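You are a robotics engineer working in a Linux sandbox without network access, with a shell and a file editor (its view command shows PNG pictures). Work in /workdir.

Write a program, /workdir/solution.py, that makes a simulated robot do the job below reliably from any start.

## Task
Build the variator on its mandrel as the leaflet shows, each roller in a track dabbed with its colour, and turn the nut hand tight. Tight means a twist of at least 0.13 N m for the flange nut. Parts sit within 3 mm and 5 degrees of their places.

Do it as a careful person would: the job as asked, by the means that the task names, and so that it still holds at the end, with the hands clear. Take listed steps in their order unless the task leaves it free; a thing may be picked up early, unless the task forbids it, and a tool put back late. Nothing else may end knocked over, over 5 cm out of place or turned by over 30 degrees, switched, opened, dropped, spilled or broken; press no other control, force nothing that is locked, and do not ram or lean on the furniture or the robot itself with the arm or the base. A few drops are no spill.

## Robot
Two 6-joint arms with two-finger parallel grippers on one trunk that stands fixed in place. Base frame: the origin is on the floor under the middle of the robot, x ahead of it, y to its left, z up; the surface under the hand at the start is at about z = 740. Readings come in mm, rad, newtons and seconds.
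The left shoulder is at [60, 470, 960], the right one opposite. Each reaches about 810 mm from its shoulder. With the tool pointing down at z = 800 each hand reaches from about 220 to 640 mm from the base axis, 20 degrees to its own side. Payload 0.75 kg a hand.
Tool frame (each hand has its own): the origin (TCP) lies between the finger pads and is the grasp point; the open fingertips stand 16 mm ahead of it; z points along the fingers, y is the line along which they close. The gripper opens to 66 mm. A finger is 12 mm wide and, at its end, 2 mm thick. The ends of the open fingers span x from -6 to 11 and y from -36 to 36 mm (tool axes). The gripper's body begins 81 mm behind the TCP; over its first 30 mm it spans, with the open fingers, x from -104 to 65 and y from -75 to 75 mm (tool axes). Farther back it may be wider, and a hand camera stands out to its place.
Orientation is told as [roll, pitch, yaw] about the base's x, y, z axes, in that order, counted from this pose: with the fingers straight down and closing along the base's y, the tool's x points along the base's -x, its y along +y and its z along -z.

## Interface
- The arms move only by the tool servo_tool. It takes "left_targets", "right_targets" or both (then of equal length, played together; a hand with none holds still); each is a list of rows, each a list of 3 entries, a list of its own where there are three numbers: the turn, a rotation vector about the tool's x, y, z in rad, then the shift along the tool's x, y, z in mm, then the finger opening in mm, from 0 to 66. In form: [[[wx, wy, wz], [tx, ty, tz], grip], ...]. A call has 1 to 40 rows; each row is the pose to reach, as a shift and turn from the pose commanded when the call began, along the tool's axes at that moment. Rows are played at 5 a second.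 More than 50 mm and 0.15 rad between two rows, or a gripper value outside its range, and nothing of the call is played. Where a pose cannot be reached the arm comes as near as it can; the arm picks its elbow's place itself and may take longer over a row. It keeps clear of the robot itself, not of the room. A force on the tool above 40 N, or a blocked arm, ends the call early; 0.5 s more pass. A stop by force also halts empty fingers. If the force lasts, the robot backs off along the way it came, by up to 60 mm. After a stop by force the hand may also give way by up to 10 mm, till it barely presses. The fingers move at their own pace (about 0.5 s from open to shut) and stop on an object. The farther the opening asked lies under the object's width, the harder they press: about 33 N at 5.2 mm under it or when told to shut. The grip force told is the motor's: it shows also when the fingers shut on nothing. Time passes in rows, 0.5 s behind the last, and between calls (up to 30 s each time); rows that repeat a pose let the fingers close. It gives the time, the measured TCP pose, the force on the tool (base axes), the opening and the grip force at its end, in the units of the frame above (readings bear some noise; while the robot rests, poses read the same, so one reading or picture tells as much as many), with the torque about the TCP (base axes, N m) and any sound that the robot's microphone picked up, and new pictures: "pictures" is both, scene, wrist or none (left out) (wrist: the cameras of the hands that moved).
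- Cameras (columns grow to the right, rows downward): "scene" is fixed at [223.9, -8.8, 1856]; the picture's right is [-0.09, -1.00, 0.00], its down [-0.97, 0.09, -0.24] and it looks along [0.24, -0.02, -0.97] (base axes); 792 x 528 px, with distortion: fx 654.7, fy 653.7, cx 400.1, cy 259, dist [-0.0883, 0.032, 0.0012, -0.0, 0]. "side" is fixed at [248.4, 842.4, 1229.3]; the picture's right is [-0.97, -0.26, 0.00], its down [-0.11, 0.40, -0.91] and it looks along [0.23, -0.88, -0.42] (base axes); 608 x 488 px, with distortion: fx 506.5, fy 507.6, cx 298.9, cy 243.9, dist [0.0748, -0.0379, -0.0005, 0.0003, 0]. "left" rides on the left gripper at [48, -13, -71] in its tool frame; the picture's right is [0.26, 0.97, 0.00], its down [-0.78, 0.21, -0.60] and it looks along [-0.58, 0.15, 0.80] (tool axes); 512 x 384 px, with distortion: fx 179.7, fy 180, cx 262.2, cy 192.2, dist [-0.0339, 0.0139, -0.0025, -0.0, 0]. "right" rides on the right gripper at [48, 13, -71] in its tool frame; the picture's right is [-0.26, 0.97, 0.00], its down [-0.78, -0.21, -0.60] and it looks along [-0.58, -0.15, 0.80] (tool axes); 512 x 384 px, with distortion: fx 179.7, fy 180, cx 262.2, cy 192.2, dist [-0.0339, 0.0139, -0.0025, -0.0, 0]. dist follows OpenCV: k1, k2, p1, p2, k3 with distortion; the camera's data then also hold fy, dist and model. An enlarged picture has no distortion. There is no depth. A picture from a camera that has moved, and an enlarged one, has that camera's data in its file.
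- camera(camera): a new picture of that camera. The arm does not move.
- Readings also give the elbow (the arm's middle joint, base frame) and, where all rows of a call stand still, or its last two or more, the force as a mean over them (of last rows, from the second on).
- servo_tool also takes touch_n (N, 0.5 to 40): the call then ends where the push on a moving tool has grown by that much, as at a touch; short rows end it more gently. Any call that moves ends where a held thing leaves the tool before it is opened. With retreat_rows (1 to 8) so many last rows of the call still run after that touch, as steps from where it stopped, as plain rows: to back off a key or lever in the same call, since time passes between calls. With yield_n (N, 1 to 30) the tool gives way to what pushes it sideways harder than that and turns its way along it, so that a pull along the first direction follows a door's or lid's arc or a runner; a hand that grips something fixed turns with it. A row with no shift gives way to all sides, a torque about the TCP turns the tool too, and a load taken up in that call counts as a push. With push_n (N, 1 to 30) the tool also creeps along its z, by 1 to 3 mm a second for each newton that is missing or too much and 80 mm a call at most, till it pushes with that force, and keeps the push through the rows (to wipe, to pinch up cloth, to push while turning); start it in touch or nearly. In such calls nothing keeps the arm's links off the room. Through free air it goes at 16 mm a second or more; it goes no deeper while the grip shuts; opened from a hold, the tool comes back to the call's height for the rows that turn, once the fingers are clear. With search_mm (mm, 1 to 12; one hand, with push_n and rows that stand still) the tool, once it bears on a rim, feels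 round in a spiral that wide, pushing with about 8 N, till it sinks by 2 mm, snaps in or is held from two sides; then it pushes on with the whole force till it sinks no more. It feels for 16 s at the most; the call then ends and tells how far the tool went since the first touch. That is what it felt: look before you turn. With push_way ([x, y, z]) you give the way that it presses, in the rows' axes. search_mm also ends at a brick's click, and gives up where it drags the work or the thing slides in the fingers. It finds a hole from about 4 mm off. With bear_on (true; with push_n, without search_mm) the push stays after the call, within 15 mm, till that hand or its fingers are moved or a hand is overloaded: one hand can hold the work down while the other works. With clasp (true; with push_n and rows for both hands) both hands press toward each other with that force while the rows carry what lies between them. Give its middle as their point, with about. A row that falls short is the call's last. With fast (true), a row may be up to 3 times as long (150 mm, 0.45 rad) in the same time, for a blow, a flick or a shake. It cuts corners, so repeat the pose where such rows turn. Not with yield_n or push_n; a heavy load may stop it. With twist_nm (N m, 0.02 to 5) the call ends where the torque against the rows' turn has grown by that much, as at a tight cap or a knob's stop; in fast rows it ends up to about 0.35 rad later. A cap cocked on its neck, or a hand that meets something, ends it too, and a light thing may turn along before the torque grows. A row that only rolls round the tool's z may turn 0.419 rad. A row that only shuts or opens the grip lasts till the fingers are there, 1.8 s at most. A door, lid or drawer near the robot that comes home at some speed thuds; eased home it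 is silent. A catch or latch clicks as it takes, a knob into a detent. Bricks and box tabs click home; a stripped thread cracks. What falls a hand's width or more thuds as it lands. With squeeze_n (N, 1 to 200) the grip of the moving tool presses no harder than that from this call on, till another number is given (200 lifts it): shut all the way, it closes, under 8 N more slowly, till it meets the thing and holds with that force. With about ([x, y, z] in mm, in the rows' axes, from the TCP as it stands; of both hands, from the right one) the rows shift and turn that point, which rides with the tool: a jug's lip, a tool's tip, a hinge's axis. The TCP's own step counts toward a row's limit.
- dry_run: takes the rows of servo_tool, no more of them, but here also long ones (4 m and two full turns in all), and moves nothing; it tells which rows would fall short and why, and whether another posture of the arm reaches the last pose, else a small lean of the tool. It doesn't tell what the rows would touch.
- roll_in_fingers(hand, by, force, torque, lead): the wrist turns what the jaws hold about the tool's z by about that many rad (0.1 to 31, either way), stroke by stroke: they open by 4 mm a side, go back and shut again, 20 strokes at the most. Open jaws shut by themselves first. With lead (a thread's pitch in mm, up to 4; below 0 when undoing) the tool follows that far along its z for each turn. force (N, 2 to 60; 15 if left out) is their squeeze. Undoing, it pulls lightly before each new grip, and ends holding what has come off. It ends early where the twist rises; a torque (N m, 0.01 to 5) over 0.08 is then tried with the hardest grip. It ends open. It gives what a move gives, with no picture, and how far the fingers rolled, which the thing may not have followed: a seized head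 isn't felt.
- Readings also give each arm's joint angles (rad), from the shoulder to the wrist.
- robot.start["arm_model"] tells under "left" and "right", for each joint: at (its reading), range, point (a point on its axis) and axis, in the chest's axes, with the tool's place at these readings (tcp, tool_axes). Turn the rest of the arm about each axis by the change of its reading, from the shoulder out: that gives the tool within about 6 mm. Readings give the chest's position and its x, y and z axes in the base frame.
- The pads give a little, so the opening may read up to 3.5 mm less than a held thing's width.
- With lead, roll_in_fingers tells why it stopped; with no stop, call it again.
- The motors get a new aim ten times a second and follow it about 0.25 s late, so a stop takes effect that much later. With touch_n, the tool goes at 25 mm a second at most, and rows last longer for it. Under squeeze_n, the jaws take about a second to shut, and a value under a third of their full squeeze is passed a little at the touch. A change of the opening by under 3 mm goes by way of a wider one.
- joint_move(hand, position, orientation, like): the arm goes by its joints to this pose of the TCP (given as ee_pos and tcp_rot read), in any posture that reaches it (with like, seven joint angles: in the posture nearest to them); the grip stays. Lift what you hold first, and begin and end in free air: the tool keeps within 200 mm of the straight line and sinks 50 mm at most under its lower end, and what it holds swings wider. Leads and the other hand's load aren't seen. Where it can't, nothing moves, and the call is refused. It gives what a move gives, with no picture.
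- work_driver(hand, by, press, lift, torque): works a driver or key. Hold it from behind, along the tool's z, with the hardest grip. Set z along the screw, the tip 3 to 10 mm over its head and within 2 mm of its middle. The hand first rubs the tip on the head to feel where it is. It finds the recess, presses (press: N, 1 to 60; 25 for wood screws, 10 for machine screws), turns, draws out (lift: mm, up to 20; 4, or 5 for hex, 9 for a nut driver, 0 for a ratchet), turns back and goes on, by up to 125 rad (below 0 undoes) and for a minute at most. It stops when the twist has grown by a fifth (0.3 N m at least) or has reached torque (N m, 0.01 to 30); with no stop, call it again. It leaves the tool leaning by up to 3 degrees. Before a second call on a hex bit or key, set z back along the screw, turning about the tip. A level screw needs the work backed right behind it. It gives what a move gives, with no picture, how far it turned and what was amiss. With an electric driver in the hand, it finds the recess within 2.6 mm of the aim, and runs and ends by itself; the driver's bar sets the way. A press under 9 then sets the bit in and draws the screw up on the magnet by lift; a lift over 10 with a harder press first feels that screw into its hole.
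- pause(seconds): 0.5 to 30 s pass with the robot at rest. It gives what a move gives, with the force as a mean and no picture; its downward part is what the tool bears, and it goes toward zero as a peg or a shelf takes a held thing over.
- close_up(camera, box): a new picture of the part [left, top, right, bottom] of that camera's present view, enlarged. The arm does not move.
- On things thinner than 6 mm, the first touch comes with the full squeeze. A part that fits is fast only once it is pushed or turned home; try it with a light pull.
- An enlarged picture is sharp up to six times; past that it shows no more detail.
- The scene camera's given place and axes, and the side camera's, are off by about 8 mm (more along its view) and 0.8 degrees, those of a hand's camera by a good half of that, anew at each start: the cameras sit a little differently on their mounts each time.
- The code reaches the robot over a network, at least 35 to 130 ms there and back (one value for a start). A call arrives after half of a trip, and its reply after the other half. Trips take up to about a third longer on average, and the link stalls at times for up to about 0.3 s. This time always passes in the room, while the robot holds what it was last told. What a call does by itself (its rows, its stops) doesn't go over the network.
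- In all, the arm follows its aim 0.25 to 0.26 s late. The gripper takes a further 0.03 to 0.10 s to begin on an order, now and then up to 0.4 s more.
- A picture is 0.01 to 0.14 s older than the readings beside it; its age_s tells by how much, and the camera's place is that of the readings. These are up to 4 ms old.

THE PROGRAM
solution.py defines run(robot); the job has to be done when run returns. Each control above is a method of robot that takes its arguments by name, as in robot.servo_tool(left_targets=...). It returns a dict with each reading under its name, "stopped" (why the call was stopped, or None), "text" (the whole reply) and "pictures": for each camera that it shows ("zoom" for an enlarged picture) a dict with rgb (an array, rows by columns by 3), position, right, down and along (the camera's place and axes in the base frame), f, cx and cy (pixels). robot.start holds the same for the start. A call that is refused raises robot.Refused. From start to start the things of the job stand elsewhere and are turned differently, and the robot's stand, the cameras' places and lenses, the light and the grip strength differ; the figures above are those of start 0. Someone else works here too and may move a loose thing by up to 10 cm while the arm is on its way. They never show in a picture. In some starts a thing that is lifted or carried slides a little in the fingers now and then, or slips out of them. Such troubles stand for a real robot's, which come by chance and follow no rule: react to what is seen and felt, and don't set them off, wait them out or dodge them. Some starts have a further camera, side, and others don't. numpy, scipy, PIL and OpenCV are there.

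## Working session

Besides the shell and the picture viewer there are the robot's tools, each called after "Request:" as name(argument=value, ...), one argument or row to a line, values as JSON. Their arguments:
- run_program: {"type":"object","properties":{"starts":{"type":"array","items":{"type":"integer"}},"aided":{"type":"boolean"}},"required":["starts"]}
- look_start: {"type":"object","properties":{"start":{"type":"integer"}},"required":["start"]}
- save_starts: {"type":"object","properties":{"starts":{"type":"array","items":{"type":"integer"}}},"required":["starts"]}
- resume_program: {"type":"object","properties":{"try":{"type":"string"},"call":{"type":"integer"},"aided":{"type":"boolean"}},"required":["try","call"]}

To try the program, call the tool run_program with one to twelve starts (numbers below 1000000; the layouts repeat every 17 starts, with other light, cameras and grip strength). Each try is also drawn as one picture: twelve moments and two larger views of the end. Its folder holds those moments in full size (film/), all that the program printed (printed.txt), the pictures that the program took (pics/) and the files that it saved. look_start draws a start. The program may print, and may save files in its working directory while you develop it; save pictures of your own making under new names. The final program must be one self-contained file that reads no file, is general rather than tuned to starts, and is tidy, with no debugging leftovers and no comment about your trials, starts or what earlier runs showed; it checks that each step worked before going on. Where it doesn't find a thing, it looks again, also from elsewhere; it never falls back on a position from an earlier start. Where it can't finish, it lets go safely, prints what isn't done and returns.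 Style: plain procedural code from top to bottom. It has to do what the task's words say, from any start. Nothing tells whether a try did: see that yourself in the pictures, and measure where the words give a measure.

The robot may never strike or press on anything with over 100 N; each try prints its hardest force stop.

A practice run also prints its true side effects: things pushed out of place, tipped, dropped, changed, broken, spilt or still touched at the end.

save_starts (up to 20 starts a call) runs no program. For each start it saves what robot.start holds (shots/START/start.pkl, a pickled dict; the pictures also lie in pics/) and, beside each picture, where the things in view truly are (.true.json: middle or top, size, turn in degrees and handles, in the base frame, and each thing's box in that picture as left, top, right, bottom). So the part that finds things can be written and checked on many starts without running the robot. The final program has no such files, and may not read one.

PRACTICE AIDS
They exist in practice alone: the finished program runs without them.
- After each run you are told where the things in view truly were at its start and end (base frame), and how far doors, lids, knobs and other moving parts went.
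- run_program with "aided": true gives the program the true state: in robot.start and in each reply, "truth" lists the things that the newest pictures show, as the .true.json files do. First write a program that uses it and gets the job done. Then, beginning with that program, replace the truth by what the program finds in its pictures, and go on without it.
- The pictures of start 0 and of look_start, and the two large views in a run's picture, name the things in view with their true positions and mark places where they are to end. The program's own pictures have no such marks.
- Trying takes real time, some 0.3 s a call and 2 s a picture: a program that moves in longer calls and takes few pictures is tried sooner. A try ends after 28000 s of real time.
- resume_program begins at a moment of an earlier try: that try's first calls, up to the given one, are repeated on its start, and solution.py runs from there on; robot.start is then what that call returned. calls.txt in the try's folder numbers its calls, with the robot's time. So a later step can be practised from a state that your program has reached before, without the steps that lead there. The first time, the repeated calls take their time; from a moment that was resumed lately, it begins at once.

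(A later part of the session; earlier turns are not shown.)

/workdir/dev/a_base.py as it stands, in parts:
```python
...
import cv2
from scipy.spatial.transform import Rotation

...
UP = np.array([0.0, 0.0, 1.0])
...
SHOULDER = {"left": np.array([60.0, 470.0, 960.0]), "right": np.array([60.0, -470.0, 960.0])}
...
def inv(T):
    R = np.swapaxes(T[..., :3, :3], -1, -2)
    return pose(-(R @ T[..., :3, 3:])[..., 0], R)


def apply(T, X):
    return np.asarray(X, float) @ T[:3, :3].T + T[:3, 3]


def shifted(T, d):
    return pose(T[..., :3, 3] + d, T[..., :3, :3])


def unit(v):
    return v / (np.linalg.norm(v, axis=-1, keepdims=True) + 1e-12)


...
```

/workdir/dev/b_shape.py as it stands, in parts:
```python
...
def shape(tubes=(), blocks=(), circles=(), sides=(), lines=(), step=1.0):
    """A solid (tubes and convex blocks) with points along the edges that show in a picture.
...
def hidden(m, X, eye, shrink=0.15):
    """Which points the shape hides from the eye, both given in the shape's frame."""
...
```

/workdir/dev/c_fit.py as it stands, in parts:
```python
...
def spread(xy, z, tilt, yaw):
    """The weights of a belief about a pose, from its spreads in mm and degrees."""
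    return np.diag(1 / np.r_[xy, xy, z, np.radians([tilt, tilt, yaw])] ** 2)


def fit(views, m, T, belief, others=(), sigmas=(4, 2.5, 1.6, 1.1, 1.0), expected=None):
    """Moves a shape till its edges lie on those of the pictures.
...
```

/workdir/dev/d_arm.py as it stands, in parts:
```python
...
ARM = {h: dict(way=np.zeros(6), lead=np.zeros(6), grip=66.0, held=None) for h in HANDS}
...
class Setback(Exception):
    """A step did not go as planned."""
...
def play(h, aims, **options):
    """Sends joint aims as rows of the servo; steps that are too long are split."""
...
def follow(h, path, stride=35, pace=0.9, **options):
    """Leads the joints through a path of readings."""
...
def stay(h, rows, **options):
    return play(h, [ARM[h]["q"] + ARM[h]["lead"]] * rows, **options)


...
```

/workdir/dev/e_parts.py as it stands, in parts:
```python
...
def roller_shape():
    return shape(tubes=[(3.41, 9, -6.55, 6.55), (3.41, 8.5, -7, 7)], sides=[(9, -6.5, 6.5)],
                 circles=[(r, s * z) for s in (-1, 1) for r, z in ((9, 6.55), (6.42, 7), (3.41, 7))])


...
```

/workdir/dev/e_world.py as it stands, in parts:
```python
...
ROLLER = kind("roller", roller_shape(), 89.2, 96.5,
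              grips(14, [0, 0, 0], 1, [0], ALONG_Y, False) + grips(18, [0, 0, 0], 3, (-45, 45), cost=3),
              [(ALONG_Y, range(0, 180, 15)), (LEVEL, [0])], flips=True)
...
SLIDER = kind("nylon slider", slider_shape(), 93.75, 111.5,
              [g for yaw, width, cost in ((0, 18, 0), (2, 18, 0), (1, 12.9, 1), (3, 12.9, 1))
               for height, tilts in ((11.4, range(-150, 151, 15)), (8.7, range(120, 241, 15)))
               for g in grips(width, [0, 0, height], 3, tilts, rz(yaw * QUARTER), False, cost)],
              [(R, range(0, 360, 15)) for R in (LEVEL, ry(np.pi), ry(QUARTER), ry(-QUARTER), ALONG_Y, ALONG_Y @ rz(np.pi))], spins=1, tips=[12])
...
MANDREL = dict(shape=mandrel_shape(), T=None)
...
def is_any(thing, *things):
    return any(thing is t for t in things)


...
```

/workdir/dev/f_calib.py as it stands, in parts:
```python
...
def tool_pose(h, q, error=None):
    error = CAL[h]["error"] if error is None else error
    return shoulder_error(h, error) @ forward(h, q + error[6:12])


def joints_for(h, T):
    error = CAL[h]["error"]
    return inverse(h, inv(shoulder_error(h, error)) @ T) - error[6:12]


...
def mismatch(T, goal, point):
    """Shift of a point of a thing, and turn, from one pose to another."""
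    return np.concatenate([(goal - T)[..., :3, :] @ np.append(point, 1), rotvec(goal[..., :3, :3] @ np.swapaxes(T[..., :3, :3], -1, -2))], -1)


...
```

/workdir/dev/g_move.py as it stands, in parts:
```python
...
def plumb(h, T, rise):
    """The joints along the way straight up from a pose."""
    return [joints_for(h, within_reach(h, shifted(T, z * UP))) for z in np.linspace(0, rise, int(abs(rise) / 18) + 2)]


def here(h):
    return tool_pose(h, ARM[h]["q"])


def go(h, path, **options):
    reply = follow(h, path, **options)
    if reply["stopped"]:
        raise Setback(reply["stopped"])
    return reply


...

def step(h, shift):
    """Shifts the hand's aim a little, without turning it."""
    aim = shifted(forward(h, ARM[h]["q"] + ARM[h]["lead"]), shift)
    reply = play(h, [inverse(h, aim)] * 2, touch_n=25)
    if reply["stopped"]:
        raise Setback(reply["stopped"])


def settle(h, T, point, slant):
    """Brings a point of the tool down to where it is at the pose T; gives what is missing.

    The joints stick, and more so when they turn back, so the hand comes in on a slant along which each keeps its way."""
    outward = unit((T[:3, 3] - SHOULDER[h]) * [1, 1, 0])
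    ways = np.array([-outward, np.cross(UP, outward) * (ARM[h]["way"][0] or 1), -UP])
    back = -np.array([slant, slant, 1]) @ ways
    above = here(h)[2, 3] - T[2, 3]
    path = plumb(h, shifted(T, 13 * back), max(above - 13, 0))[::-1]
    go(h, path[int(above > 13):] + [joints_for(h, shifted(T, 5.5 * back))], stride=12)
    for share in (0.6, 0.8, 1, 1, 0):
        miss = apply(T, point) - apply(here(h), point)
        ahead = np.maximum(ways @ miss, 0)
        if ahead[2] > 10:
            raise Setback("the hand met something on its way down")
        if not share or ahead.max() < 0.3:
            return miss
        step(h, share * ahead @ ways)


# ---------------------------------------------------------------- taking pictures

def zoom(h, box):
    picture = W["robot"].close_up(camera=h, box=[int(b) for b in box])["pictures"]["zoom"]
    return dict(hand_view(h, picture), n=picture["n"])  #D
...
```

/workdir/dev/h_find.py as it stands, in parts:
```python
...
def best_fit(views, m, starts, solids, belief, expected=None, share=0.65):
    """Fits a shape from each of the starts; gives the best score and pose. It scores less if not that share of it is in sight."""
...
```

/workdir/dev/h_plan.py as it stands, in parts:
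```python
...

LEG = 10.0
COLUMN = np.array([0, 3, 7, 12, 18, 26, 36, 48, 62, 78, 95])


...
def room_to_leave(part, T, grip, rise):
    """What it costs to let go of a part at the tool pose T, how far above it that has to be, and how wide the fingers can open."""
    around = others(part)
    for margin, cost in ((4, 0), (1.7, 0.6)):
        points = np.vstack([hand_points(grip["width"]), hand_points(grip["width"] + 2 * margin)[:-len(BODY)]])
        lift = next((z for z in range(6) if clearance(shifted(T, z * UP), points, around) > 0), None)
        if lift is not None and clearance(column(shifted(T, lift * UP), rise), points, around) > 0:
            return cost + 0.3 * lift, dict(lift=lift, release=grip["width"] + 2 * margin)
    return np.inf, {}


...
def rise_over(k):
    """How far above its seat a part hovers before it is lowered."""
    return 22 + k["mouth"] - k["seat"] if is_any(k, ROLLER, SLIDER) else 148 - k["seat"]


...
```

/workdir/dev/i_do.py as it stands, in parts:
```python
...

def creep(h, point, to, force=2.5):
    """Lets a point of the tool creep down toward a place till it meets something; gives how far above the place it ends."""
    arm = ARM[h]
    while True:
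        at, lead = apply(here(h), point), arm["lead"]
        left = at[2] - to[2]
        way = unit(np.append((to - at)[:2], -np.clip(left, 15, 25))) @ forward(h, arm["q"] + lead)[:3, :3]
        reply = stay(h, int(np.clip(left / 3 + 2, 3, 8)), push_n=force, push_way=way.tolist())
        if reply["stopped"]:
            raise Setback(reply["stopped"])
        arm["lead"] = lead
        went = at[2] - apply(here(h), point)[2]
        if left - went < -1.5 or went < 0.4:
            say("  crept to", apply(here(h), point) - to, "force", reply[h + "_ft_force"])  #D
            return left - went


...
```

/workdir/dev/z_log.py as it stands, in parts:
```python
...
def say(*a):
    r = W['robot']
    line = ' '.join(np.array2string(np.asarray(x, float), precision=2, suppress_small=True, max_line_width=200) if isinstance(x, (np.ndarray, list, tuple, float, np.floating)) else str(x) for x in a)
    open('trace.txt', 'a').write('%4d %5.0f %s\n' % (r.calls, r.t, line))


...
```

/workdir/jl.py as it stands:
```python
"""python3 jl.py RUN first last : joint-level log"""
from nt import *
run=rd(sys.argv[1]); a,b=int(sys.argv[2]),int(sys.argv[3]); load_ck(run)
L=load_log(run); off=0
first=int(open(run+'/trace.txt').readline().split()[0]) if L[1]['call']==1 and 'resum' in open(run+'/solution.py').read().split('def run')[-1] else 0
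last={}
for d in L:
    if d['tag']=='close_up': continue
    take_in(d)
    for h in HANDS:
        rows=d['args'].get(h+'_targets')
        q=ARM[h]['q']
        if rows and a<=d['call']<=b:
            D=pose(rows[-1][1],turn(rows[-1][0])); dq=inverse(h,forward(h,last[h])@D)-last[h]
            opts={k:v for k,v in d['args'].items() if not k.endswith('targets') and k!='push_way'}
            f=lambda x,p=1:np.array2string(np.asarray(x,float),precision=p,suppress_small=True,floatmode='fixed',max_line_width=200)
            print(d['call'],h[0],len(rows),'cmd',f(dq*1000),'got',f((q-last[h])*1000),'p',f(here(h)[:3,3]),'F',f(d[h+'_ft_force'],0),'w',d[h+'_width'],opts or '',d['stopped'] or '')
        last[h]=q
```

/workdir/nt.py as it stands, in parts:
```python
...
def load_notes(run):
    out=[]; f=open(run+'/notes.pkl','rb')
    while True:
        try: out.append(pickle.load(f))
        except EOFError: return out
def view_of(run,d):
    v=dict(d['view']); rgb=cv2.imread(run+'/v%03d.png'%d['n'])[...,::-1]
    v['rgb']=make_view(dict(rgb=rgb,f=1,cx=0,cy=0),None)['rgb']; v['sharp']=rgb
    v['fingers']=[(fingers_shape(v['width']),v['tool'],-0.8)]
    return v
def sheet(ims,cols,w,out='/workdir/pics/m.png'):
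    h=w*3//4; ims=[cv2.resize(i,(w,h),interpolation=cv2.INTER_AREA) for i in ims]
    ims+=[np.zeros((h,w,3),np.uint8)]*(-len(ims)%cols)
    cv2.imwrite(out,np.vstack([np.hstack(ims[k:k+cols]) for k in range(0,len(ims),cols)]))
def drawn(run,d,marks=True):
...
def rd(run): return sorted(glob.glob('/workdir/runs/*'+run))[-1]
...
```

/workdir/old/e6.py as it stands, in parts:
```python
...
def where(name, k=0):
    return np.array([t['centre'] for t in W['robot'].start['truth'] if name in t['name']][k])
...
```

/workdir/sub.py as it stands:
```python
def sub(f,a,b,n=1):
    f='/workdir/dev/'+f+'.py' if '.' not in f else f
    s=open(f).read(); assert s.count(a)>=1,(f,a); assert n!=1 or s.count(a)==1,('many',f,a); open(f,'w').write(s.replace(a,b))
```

View /workdir/pics/m.png

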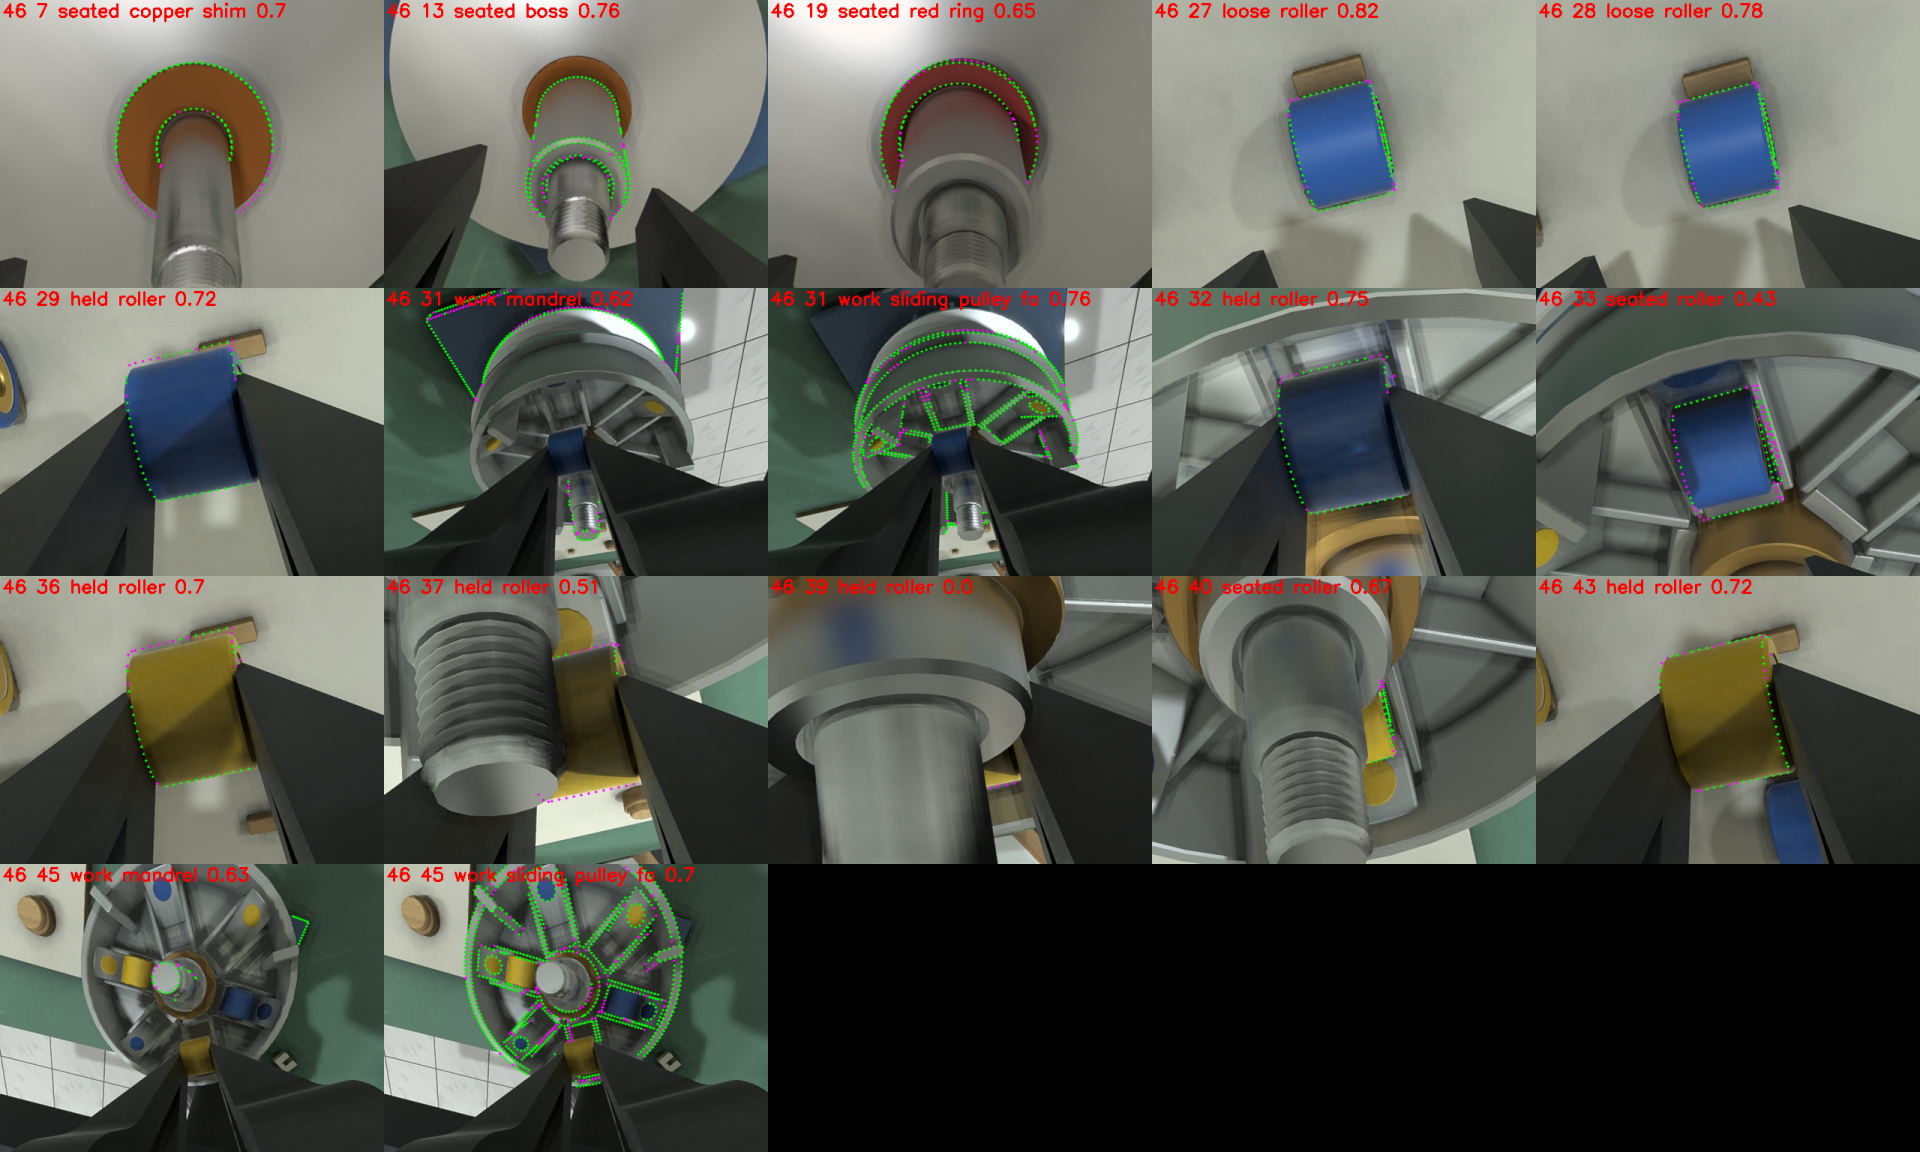

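```bash
cd /workdir; python3 jl.py 023_start46 128 140 | cut -c1-190; python3 jl.py 023_start46 154 157| cut -c1-190; python3 jl.py 023_start46 252 273| cut -c1-190;  python3 jl.py 023_start46 289 293| cut -c1-190; python3 - <<'E'
import json,glob
f=sorted(glob.glob('/workdir/shots/*/pics/*.true.json'))[0]
for t in json.load(open(f)): print(t if isinstance(t,str) else {k:v for k,v in t.items() if k in('name','size')})
E
cat > t7.py <<'E'
from nt import *
run=rd('023_start46'); ims=[]
for d in load_notes(run):
    if d['n'] in (27,34,41):
        v=view_of(run,d); T=d['things'][d['items'][0][0]]
        T0=d['items'][0][1]; eye=v['T'][:3,3]; s=eye-T0[:3,3]; T0=shifted(T0,s*(758-T0[2,3])/s[2])
        T,sc,_,_=fit([v],ROLLER['shape'],T0,spread(5,0.08,0.1,15)); print(sc,T[:3,3],np.linalg.norm(s))
        d['items']=[(d['items'][0][0],T)]; ims.append(drawn(run,d))
sheet(ims,3,640)
E
python3 t7.py
```

```text
128 l 3 cmd [ 10.7  16.2  -0.2 -11.0 -14.1   7.4] got [ 13.7  22.0  -8.5 -12.1 -17.0   6.5] p [340.7  90.1 925.8] F [ 7. -7. -0.] w 23.1  
129 l 2 cmd [ -1.6  -6.8  21.5  -0.4 -14.8  -0.2] got [ -0.6  -1.3  23.0   1.2 -16.6  -0.3] p [338.8  92.5 919.7] F [ 8. -9. -1.] w 23.1 {'touch_n': 25} 
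130 l 2 cmd [-2.3 -3.5  5.6 -0.2 -2.3 -2.0] got [ 0.5  0.2  3.3 -0.3  0.4 -0.4] p [338.3  93.4 918.7] F [  9. -10.  -1.] w 23.1 {'touch_n': 25} 
131 l 2 cmd [-3.2 -0.3  0.5 -0.2 -0.5 -3.1] got [-3.4 -1.5  5.6 -0.2 -4.2 -1.0] p [336.6  92.9 917.8] F [  8. -10.  -1.] w 23.1 {'touch_n': 25} 
133 l 8 cmd [0.0 0.0 0.0 0.0 0.0 0.0] got [ -0.2  -2.0  22.7  -1.8 -37.0  -0.4] p [336.8  91.9 912.2] F [ 4. -4.  1.] w 23.1 {'push_n': 2.5} 
134 l 8 cmd [-0.0 -0.0  0.0 -0.0 -0.0 -0.0] got [  0.4   0.2  30.6   1.5 -37.8   0.4] p [336.3  93.4 903.4] F [ 1. -0.  2.] w 23.1 {'push_n': 2.5} 
135 l 8 cmd [ 0.0  0.0  0.0 -0.0  0.0  0.0] got [  0.3   7.2  11.1  -0.4 -20.1   2.2] p [336.5  93.2 896.9] F [1. 0. 3.] w 23.1 {'push_n': 2.5} 
136 l 8 cmd [ 0.0  0.0  0.0  0.0  0.0 -0.0] got [  0.5   8.2  10.0  -0.7 -18.2   0.4] p [336.6  93.2 890.3] F [ 1. -0.  4.] w 23.1 {'push_n': 2.5} 
137 l 8 cmd [ 0.0  0.0  0.0 -0.0 -0.0  0.0] got [  0.6   8.1   9.4  -0.6 -17.4   2.4] p [336.7  93.3 883.9] F [ 2. -1.  2.] w 23.1 {'push_n': 2.5} 
138 l 8 cmd [0.0 0.0 0.0 0.0 0.0 0.0] got [  0.6   6.3   4.1  -0.3 -10.2   3.7] p [337.0  93.3 879.8] F [1. 0. 4.] w 23.1 {'push_n': 2.5} 
139 l 8 cmd [-0.0  0.0  0.0 -0.0  0.0 -0.0] got [ -0.4   0.5  10.7  -0.2 -16.3  -0.8] p [336.7  93.3 876.6] F [ 3. -2.  4.] w 23.1 {'push_n': 2.5} 
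140 l 8 cmd [ 0.0  0.0  0.0 -0.0  0.0 -0.0] got [-0.3  1.2 -0.2 -0.0 -1.0 -0.2] p [336.7  93.1 876.1] F [ 3. -2.  5.] w 23.1 {'push_n': 2.5} 
154 l 3 cmd [ 0.0 -0.0  0.0  0.0  0.0 -0.0] got [ 0.0  0.6  0.4 -0.1 -1.0  0.1] p [336.8  92.9 849.1] F [ 3. -4.  4.] w 23.1 {'push_n': 2.5} 
155 l 3 cmd [-0.0  0.0  0.0 -0.0  0.0 -0.0] got [ 0.7 -1.7  6.3 -1.1 -8.6  1.9] p [336.8  93.2 848.2] F [ 4. -4.  4.] w 23.1 {'push_n': 2.5} 
156 l 3 cmd [ 0.0  0.0 -0.0  0.0  0.0  0.0] got [ 0.0  0.3  0.2 -0.0 -0.5  0.1] p [336.8  93.2 848.0] F [ 3. -2.  4.] w 23.1 {'push_n': 2.5} 
157 l 3 cmd [-0.0  0.0 -0.0 -0.0  0.0 -0.0] got [-3.3  5.2  3.2 -6.9  6.0 -0.7] p [332.8  93.8 844.7] F [-1.  1.  3.] w 32.2  
252 r 23 cmd [  200.9   356.9  -733.4   331.7  -121.1 -1450.7] got [  200.3   344.5  -758.1   313.3  -111.3 -1441.3] p [334.9 121.1 871.3] F [1. 3. 2.] w 12.5  
255 r 4 cmd [ -13.4  -30.9  137.6   98.3 -179.7 -112.6] got [ -15.9  -26.3  137.3  101.7 -180.9 -109.6] p [340.3 117.6 856.0] F [4. 6. 2.] w 12.5  
256 r 2 cmd [ 3.2 -0.8  7.2  0.2 -7.0  1.1] got [ 1.4  0.2  4.8  0.4 -8.0 -0.0] p [339.9 117.7 854.8] F [3. 6. 1.] w 12.5 {'touch_n': 25} 
257 r 2 cmd [ 3.6 -2.4  8.7 -0.1 -7.0  1.8] got [  0.1  -0.8   7.6   5.7 -11.4  -3.1] p [339.8 117.7 853.7] F [ 6. 10.  2.] w 12.5 {'touch_n': 25} 
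258 r 2 cmd [ 4.4 -4.7 10.3 -1.2 -6.7  3.5] got [ 1.1 -2.3  6.6  1.1 -9.4 -0.6] p [339.6 117.8 853.6] F [ 7. 12.  2.] w 12.5 {'touch_n': 25} 
259 r 2 cmd [ 4.0 -5.0 10.6 -0.8 -6.5  2.9] got [  2.1  -5.9  12.8   2.2 -13.3  -1.9] p [338.5 117.4 853.8] F [ 6. 10.  2.] w 12.5 {'touch_n': 25} 
260 r 5 cmd [ -2.4   8.3 -29.7  -6.1  39.8  -7.1] got [  4.2  -0.4 -27.4 -15.3  52.7   1.2] p [334.0 118.1 858.9] F [2. 5. 4.] w 12.5  
261 r 2 cmd [ 0.0  4.6  3.0  3.4 -7.1 -4.2] got [ 0.1  3.4  0.2  5.2 -5.8 -7.9] p [334.1 118.8 857.4] F [3. 1. 4.] w 12.5 {'touch_n': 25} 
262 r 2 cmd [-0.0  4.5  2.8  3.4 -6.9 -4.2] got [ 0.3  5.8  2.8  1.0 -8.0 -0.7] p [334.2 118.6 853.4] F [2. 2. 3.] w 12.5 {'touch_n': 25} 
263 r 5 cmd [-6.6 -3.4 -7.7 -2.3  3.4  8.5] got [-8.6 -8.6  2.0 -0.1  1.8  7.7] p [339.2 116.5 858.0] F [1. 3. 3.] w 12.5  
264 r 2 cmd [ 2.7  3.7  2.9  0.8 -7.1  0.3] got [ 2.9  4.1  3.7  0.1 -8.8 -0.8] p [338.0 117.0 854.8] F [1. 1. 2.] w 12.4 {'touch_n': 25} 
265 r 2 cmd [ 1.6  1.5  1.2 -0.1 -3.1  0.9] got [ 2.3  3.6 -0.3  0.2 -1.0  0.9] p [336.6 117.5 852.7] F [-1. -1.  4.] w 12.4 {'touch_n': 25} 
266 r 5 cmd [ -2.7  -1.2 -13.1  -2.0  12.7  -0.3] got [ -1.1  -2.2 -10.2  -1.3  10.8  -1.3] p [337.3 118.6 857.0] F [2. 3. 3.] w 12.4  
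267 r 2 cmd [-0.0  1.1  5.6  3.1 -6.3 -3.9] got [-0.2  1.6 -0.2  2.5 -0.6 -4.0] p [337.2 118.7 856.2] F [1. 2. 3.] w 12.4 {'touch_n': 25} 
268 r 2 cmd [-0.1  0.5  7.2  3.6 -7.2 -4.5] got [ 0.1  4.9  1.9  5.2 -8.0 -5.3] p [337.3 119.0 853.3] F [1. 2. 5.] w 12.4 {'touch_n': 25} 
269 r 2 cmd [-0.1 -4.9  9.4  2.2 -4.1 -2.8] got [ 1.2 -0.2 10.9  1.6 -6.7 -4.3] p [335.9 117.6 849.9] F [4. 8. 2.] w 12.5 {'touch_n': 25} 
271 r 3 cmd [ 0.0  0.0  0.0 -0.0  0.0  0.0] got [ -0.5   1.7   5.0  12.0 -14.1 -13.4] p [336.3 118.5 848.7] F [2. 4. 5.] w 12.5 {'push_n': 2.5} 
272 r 3 cmd [ 0.0  0.0 -0.0 -0.0  0.0  0.0] got [ 0.1  0.1  3.3  3.4 -7.6 -3.2] p [336.6 118.7 848.2] F [2. 3. 5.] w 12.5 {'push_n': 2.5} 
273 r 3 cmd [ 0.0 -0.0  0.0 -0.0  0.0  0.0] got [-0.4  1.3 -1.4  0.3  0.3 -0.5] p [336.9 118.8 847.9] F [1. 0. 6.] w 12.4 {'push_n': 2.5} 
289 r 40 cmd [  338.8   287.2  -729.9   -83.1   224.4 -2615.8] got [  337.5   265.3  -722.3   -98.5   227.8 -2604.9] p [321.7  29.3 874.5] F [ -6. -14.  -1.] w 13.1  
290 r 9 cmd [  73.8   88.4 -147.7  -20.9    6.4 -576.9] got [  73.8   84.7 -141.2  -20.4    3.4 -580.5] p [298.0  74.2 872.9] F [ -5. -14.  -0.] w 13.1  
293 r 3 cmd [ -9.6  -0.2  10.6   9.9 -38.0  -0.3] got [ -8.8  23.2 -19.1  12.6 -27.5 -14.7] p [303.2  80.7 866.6] F [ 3. 10.  1.] w 13.1  
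time_s
things
0.5935778243620521 [ 382.92 -147.1   758.03] 130.6309523722555
0.6606103622377185 [ 337.92 -148.47  758.  ] 130.00859403675486
0.6204943539267843 [ 338.8  -196.6   758.01] 132.9142650464132
```

View /workdir/pics/m.png

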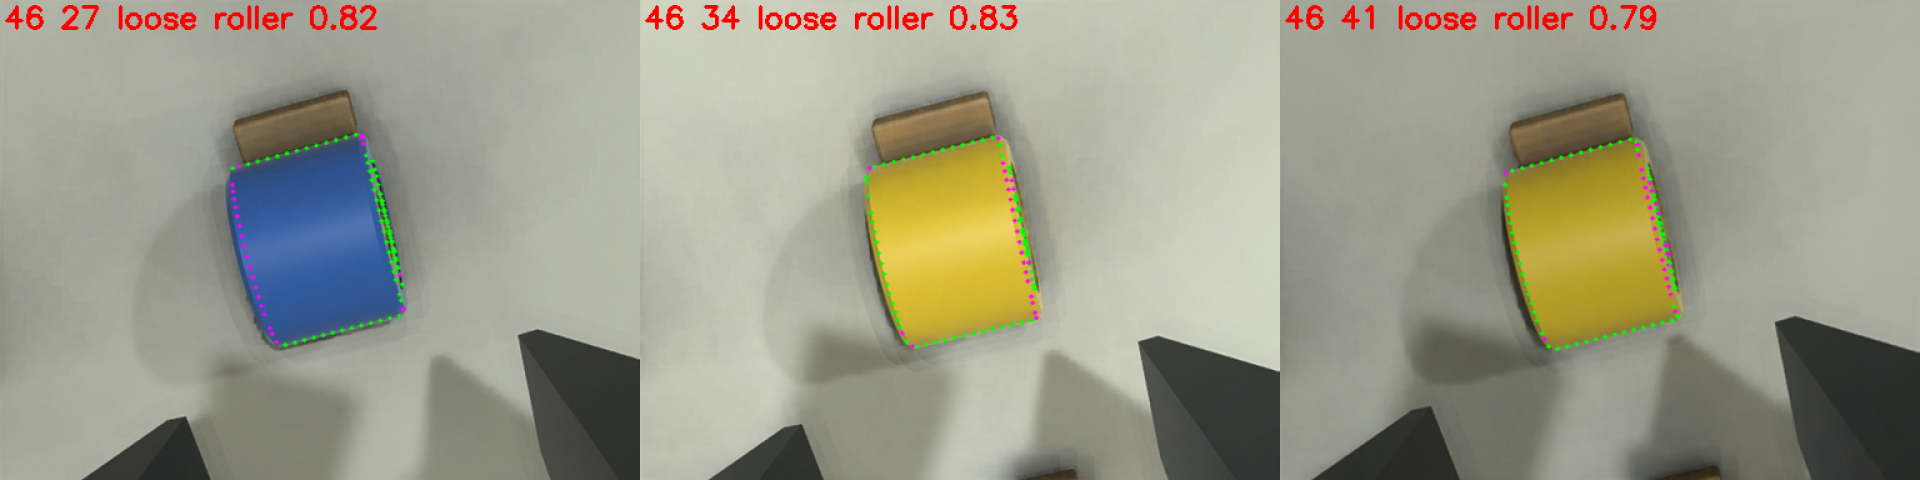

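```bash
cd /workdir; python3 - <<'E'
from sub import sub
s=open('/workdir/dev/g_move.py').read()
a=s.index('def step('); b=s.index('# ---------------------------------------------------------------- taking pictures')
s=s[:a]+'''def settle(h, T, point, slant):
    """Brings a point of the tool down to where it is at the pose T; gives what is missing.

    The joints stick, and more so when they turn back, so the hand comes in a little from the side and each joint keeps its way."""
    arm = ARM[h]
    back = UP + slant * np.cross(UP, unit((T[:3, 3] - SHOULDER[h]) * [1, 1, 0])) * (arm["way"][0] or 1)
    above = here(h)[2, 3] - T[2, 3] - 13
    path = plumb(h, shifted(T, 13 * back), max(above, 0))[::-1][1:]
    go(h, path + [joints_for(h, shifted(T, z * back)) for z in (9, 5.5)], stride=12)
    weight, way = 1 / np.array([0.2, 0.2, 0.3, 0.006, 0.006, 0.006]), arm["way"] * [1, 1, 1, 0, 1, 0]
    for share in (0.6, 0.8, 1, 1, 0):
        miss = mismatch(T, tool_pose(h, arm["q"] + 1e-4 * np.eye(7, 6, -1)), point)
        if miss[0, 2] > 12:
            raise Setback("the hand met something on its way down")
        J = ((miss[1:] - miss[0]).T / 1e-4)[:, [0, 1, 2, 4]]
        change = np.zeros(6)
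        change[[0, 1, 2, 4]] = lsq_linear(J * weight[:, None], -miss[0] * weight, (np.where(way[[0, 1, 2, 4]] > 0, 0, -np.inf), np.where(way[[0, 1, 2, 4]] < 0, 0, np.inf)), method="bvls").x
        say("   ", share, miss[0] * [1, 1, 1, 1e3, 1e3, 1e3], change * 1e3, way)  #D
        if not share or np.linalg.norm((J @ change[[0, 1, 2, 4]])[:3]) < 0.35:
            return -miss[0, :3]
        go_on(play(h, [arm["q"] + arm["lead"] + share * change] * 2, touch_n=25))


'''+s[b:]
s=s.replace('''def go(h, path, **options):
    reply = follow(h, path, **options)
    if reply["stopped"]:
        raise Setback(reply["stopped"])
    return reply
''','''def go_on(reply):
    if reply["stopped"]:
        raise Setback(reply["stopped"])
    return reply


def go(h, path, **options):
    return go_on(follow(h, path, **options))
''')
open('/workdir/dev/g_move.py','w').write(s)
sub('a_base','from scipy.spatial','from scipy.optimize import lsq_linear\nfrom scipy.spatial')
sub('i_do','''        reply = stay(h, int(np.clip(left / 3 + 2, 3, 8)), push_n=force, push_way=way.tolist())
        if reply["stopped"]:
            raise Setback(reply["stopped"])
''','''        reply = go_on(stay(h, int(np.clip(left / 3 + 2, 3, 8)), push_n=force, push_way=way.tolist()))
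''')
sub('i_do','force=2.5','force=4.5')
sub('e_parts','''sides=[(9, -6.5, 6.5)],
                 circles=[(r, s * z) for s in (-1, 1) for r, z in ((9, 6.55), (6.42, 7), (3.41, 7))])''','''sides=[(9, -6, 6)],
                 circles=[(r, s * z) for s in (-1, 1) for r, z in ((8.75, 6.75), (6.42, 7), (3.41, 7))])''')
sub('e_parts','''tubes=[(3.41, 9, -6.55, 6.55), (3.41, 8.5, -7, 7)]''','''tubes=[(3.41, 9, -6.3, 6.3), (3.41, 8.3, -7, 7)]''')
sub('h_plan','''else 148 - k["seat"]''','''else 156 - k["seat"]''')
sub('h_plan','''            return cost + 0.3 * lift, dict(''','''            blind = hidden(MANDREL["shape"], apply(inv(MANDREL["T"]) @ T, grip["pad"][None]), apply(inv(MANDREL["T"]) @ T, EYE), -5)[0]
            return cost + 0.3 * lift + 3 * (blind and is_any(part["kind"], ROLLER, SLIDER)), dict(''')
sub('h_plan','''LEG = 10.0
''','''LEG = 10.0
EYE = np.array([48.0, 0.0, -71.0])
''')
E
cat > t7.py <<'E'
from nt import *
run=rd('023_start46'); ims=[]
for r,z in ((9,6.55),(8.75,6.75),(8.5,6.9),(8.3,7),(8.8,6.9)):
  m=shape(tubes=[(3.41, 9, -6.3, 6.3), (3.41, 8.3, -7, 7)], sides=[(9, -6, 6)],circles=[(r_, s * z_) for s in (-1, 1) for r_, z_ in ((r, z), (6.42, 7), (3.41, 7))])
  out=[]
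  for d in load_notes(run):
    if d['n'] in (27,28,34,35,41,42):
        v=view_of(run,d); T0=d['items'][0][1]; eye=v['T'][:3,3]; s=eye-T0[:3,3]; T0=shifted(T0,s*(758-T0[2,3])/s[2])
        f=best_fit([v],m,[T0],[],spread(5,0.08,0.1,15)); l=best_fit([v],m,[T0],[],spread(5,4,8,15)); out.append('%.2f/%.2f z%.1f'%(f[0],l[0],l[1][2,3]-758))
  print(r,z,out)
E
python3 t7.py
```

```text
9 6.55 ['0.62/0.80 z4.6', '0.63/0.79 z4.2', '0.69/0.59 z2.3', '0.66/0.60 z3.0', '0.66/0.62 z2.4', '0.69/0.73 z3.9']
8.75 6.75 ['0.70/0.60 z2.0', '0.71/0.64 z2.2', '0.68/0.73 z0.3', '0.67/0.69 z1.2', '0.71/0.71 z0.6', '0.74/0.80 z1.3']
8.5 6.9 ['0.69/0.75 z3.8', '0.77/0.80 z1.7', '0.71/0.67 z-1.0', '0.68/0.61 z-0.8', '0.69/0.70 z-0.6', '0.78/0.50 z-1.5']
8.3 7 ['0.79/0.80 z4.3', '0.76/0.80 z4.6', '0.79/0.60 z-2.1', '0.75/0.78 z0.9', '0.77/0.61 z-1.8', '0.80/0.80 z0.8']
8.8 6.9 ['0.68/0.62 z2.9', '0.74/0.64 z2.8', '0.68/0.69 z-1.2', '0.64/0.73 z0.3', '0.67/0.44 z-1.5', '0.73/0.66 z-1.4']
```

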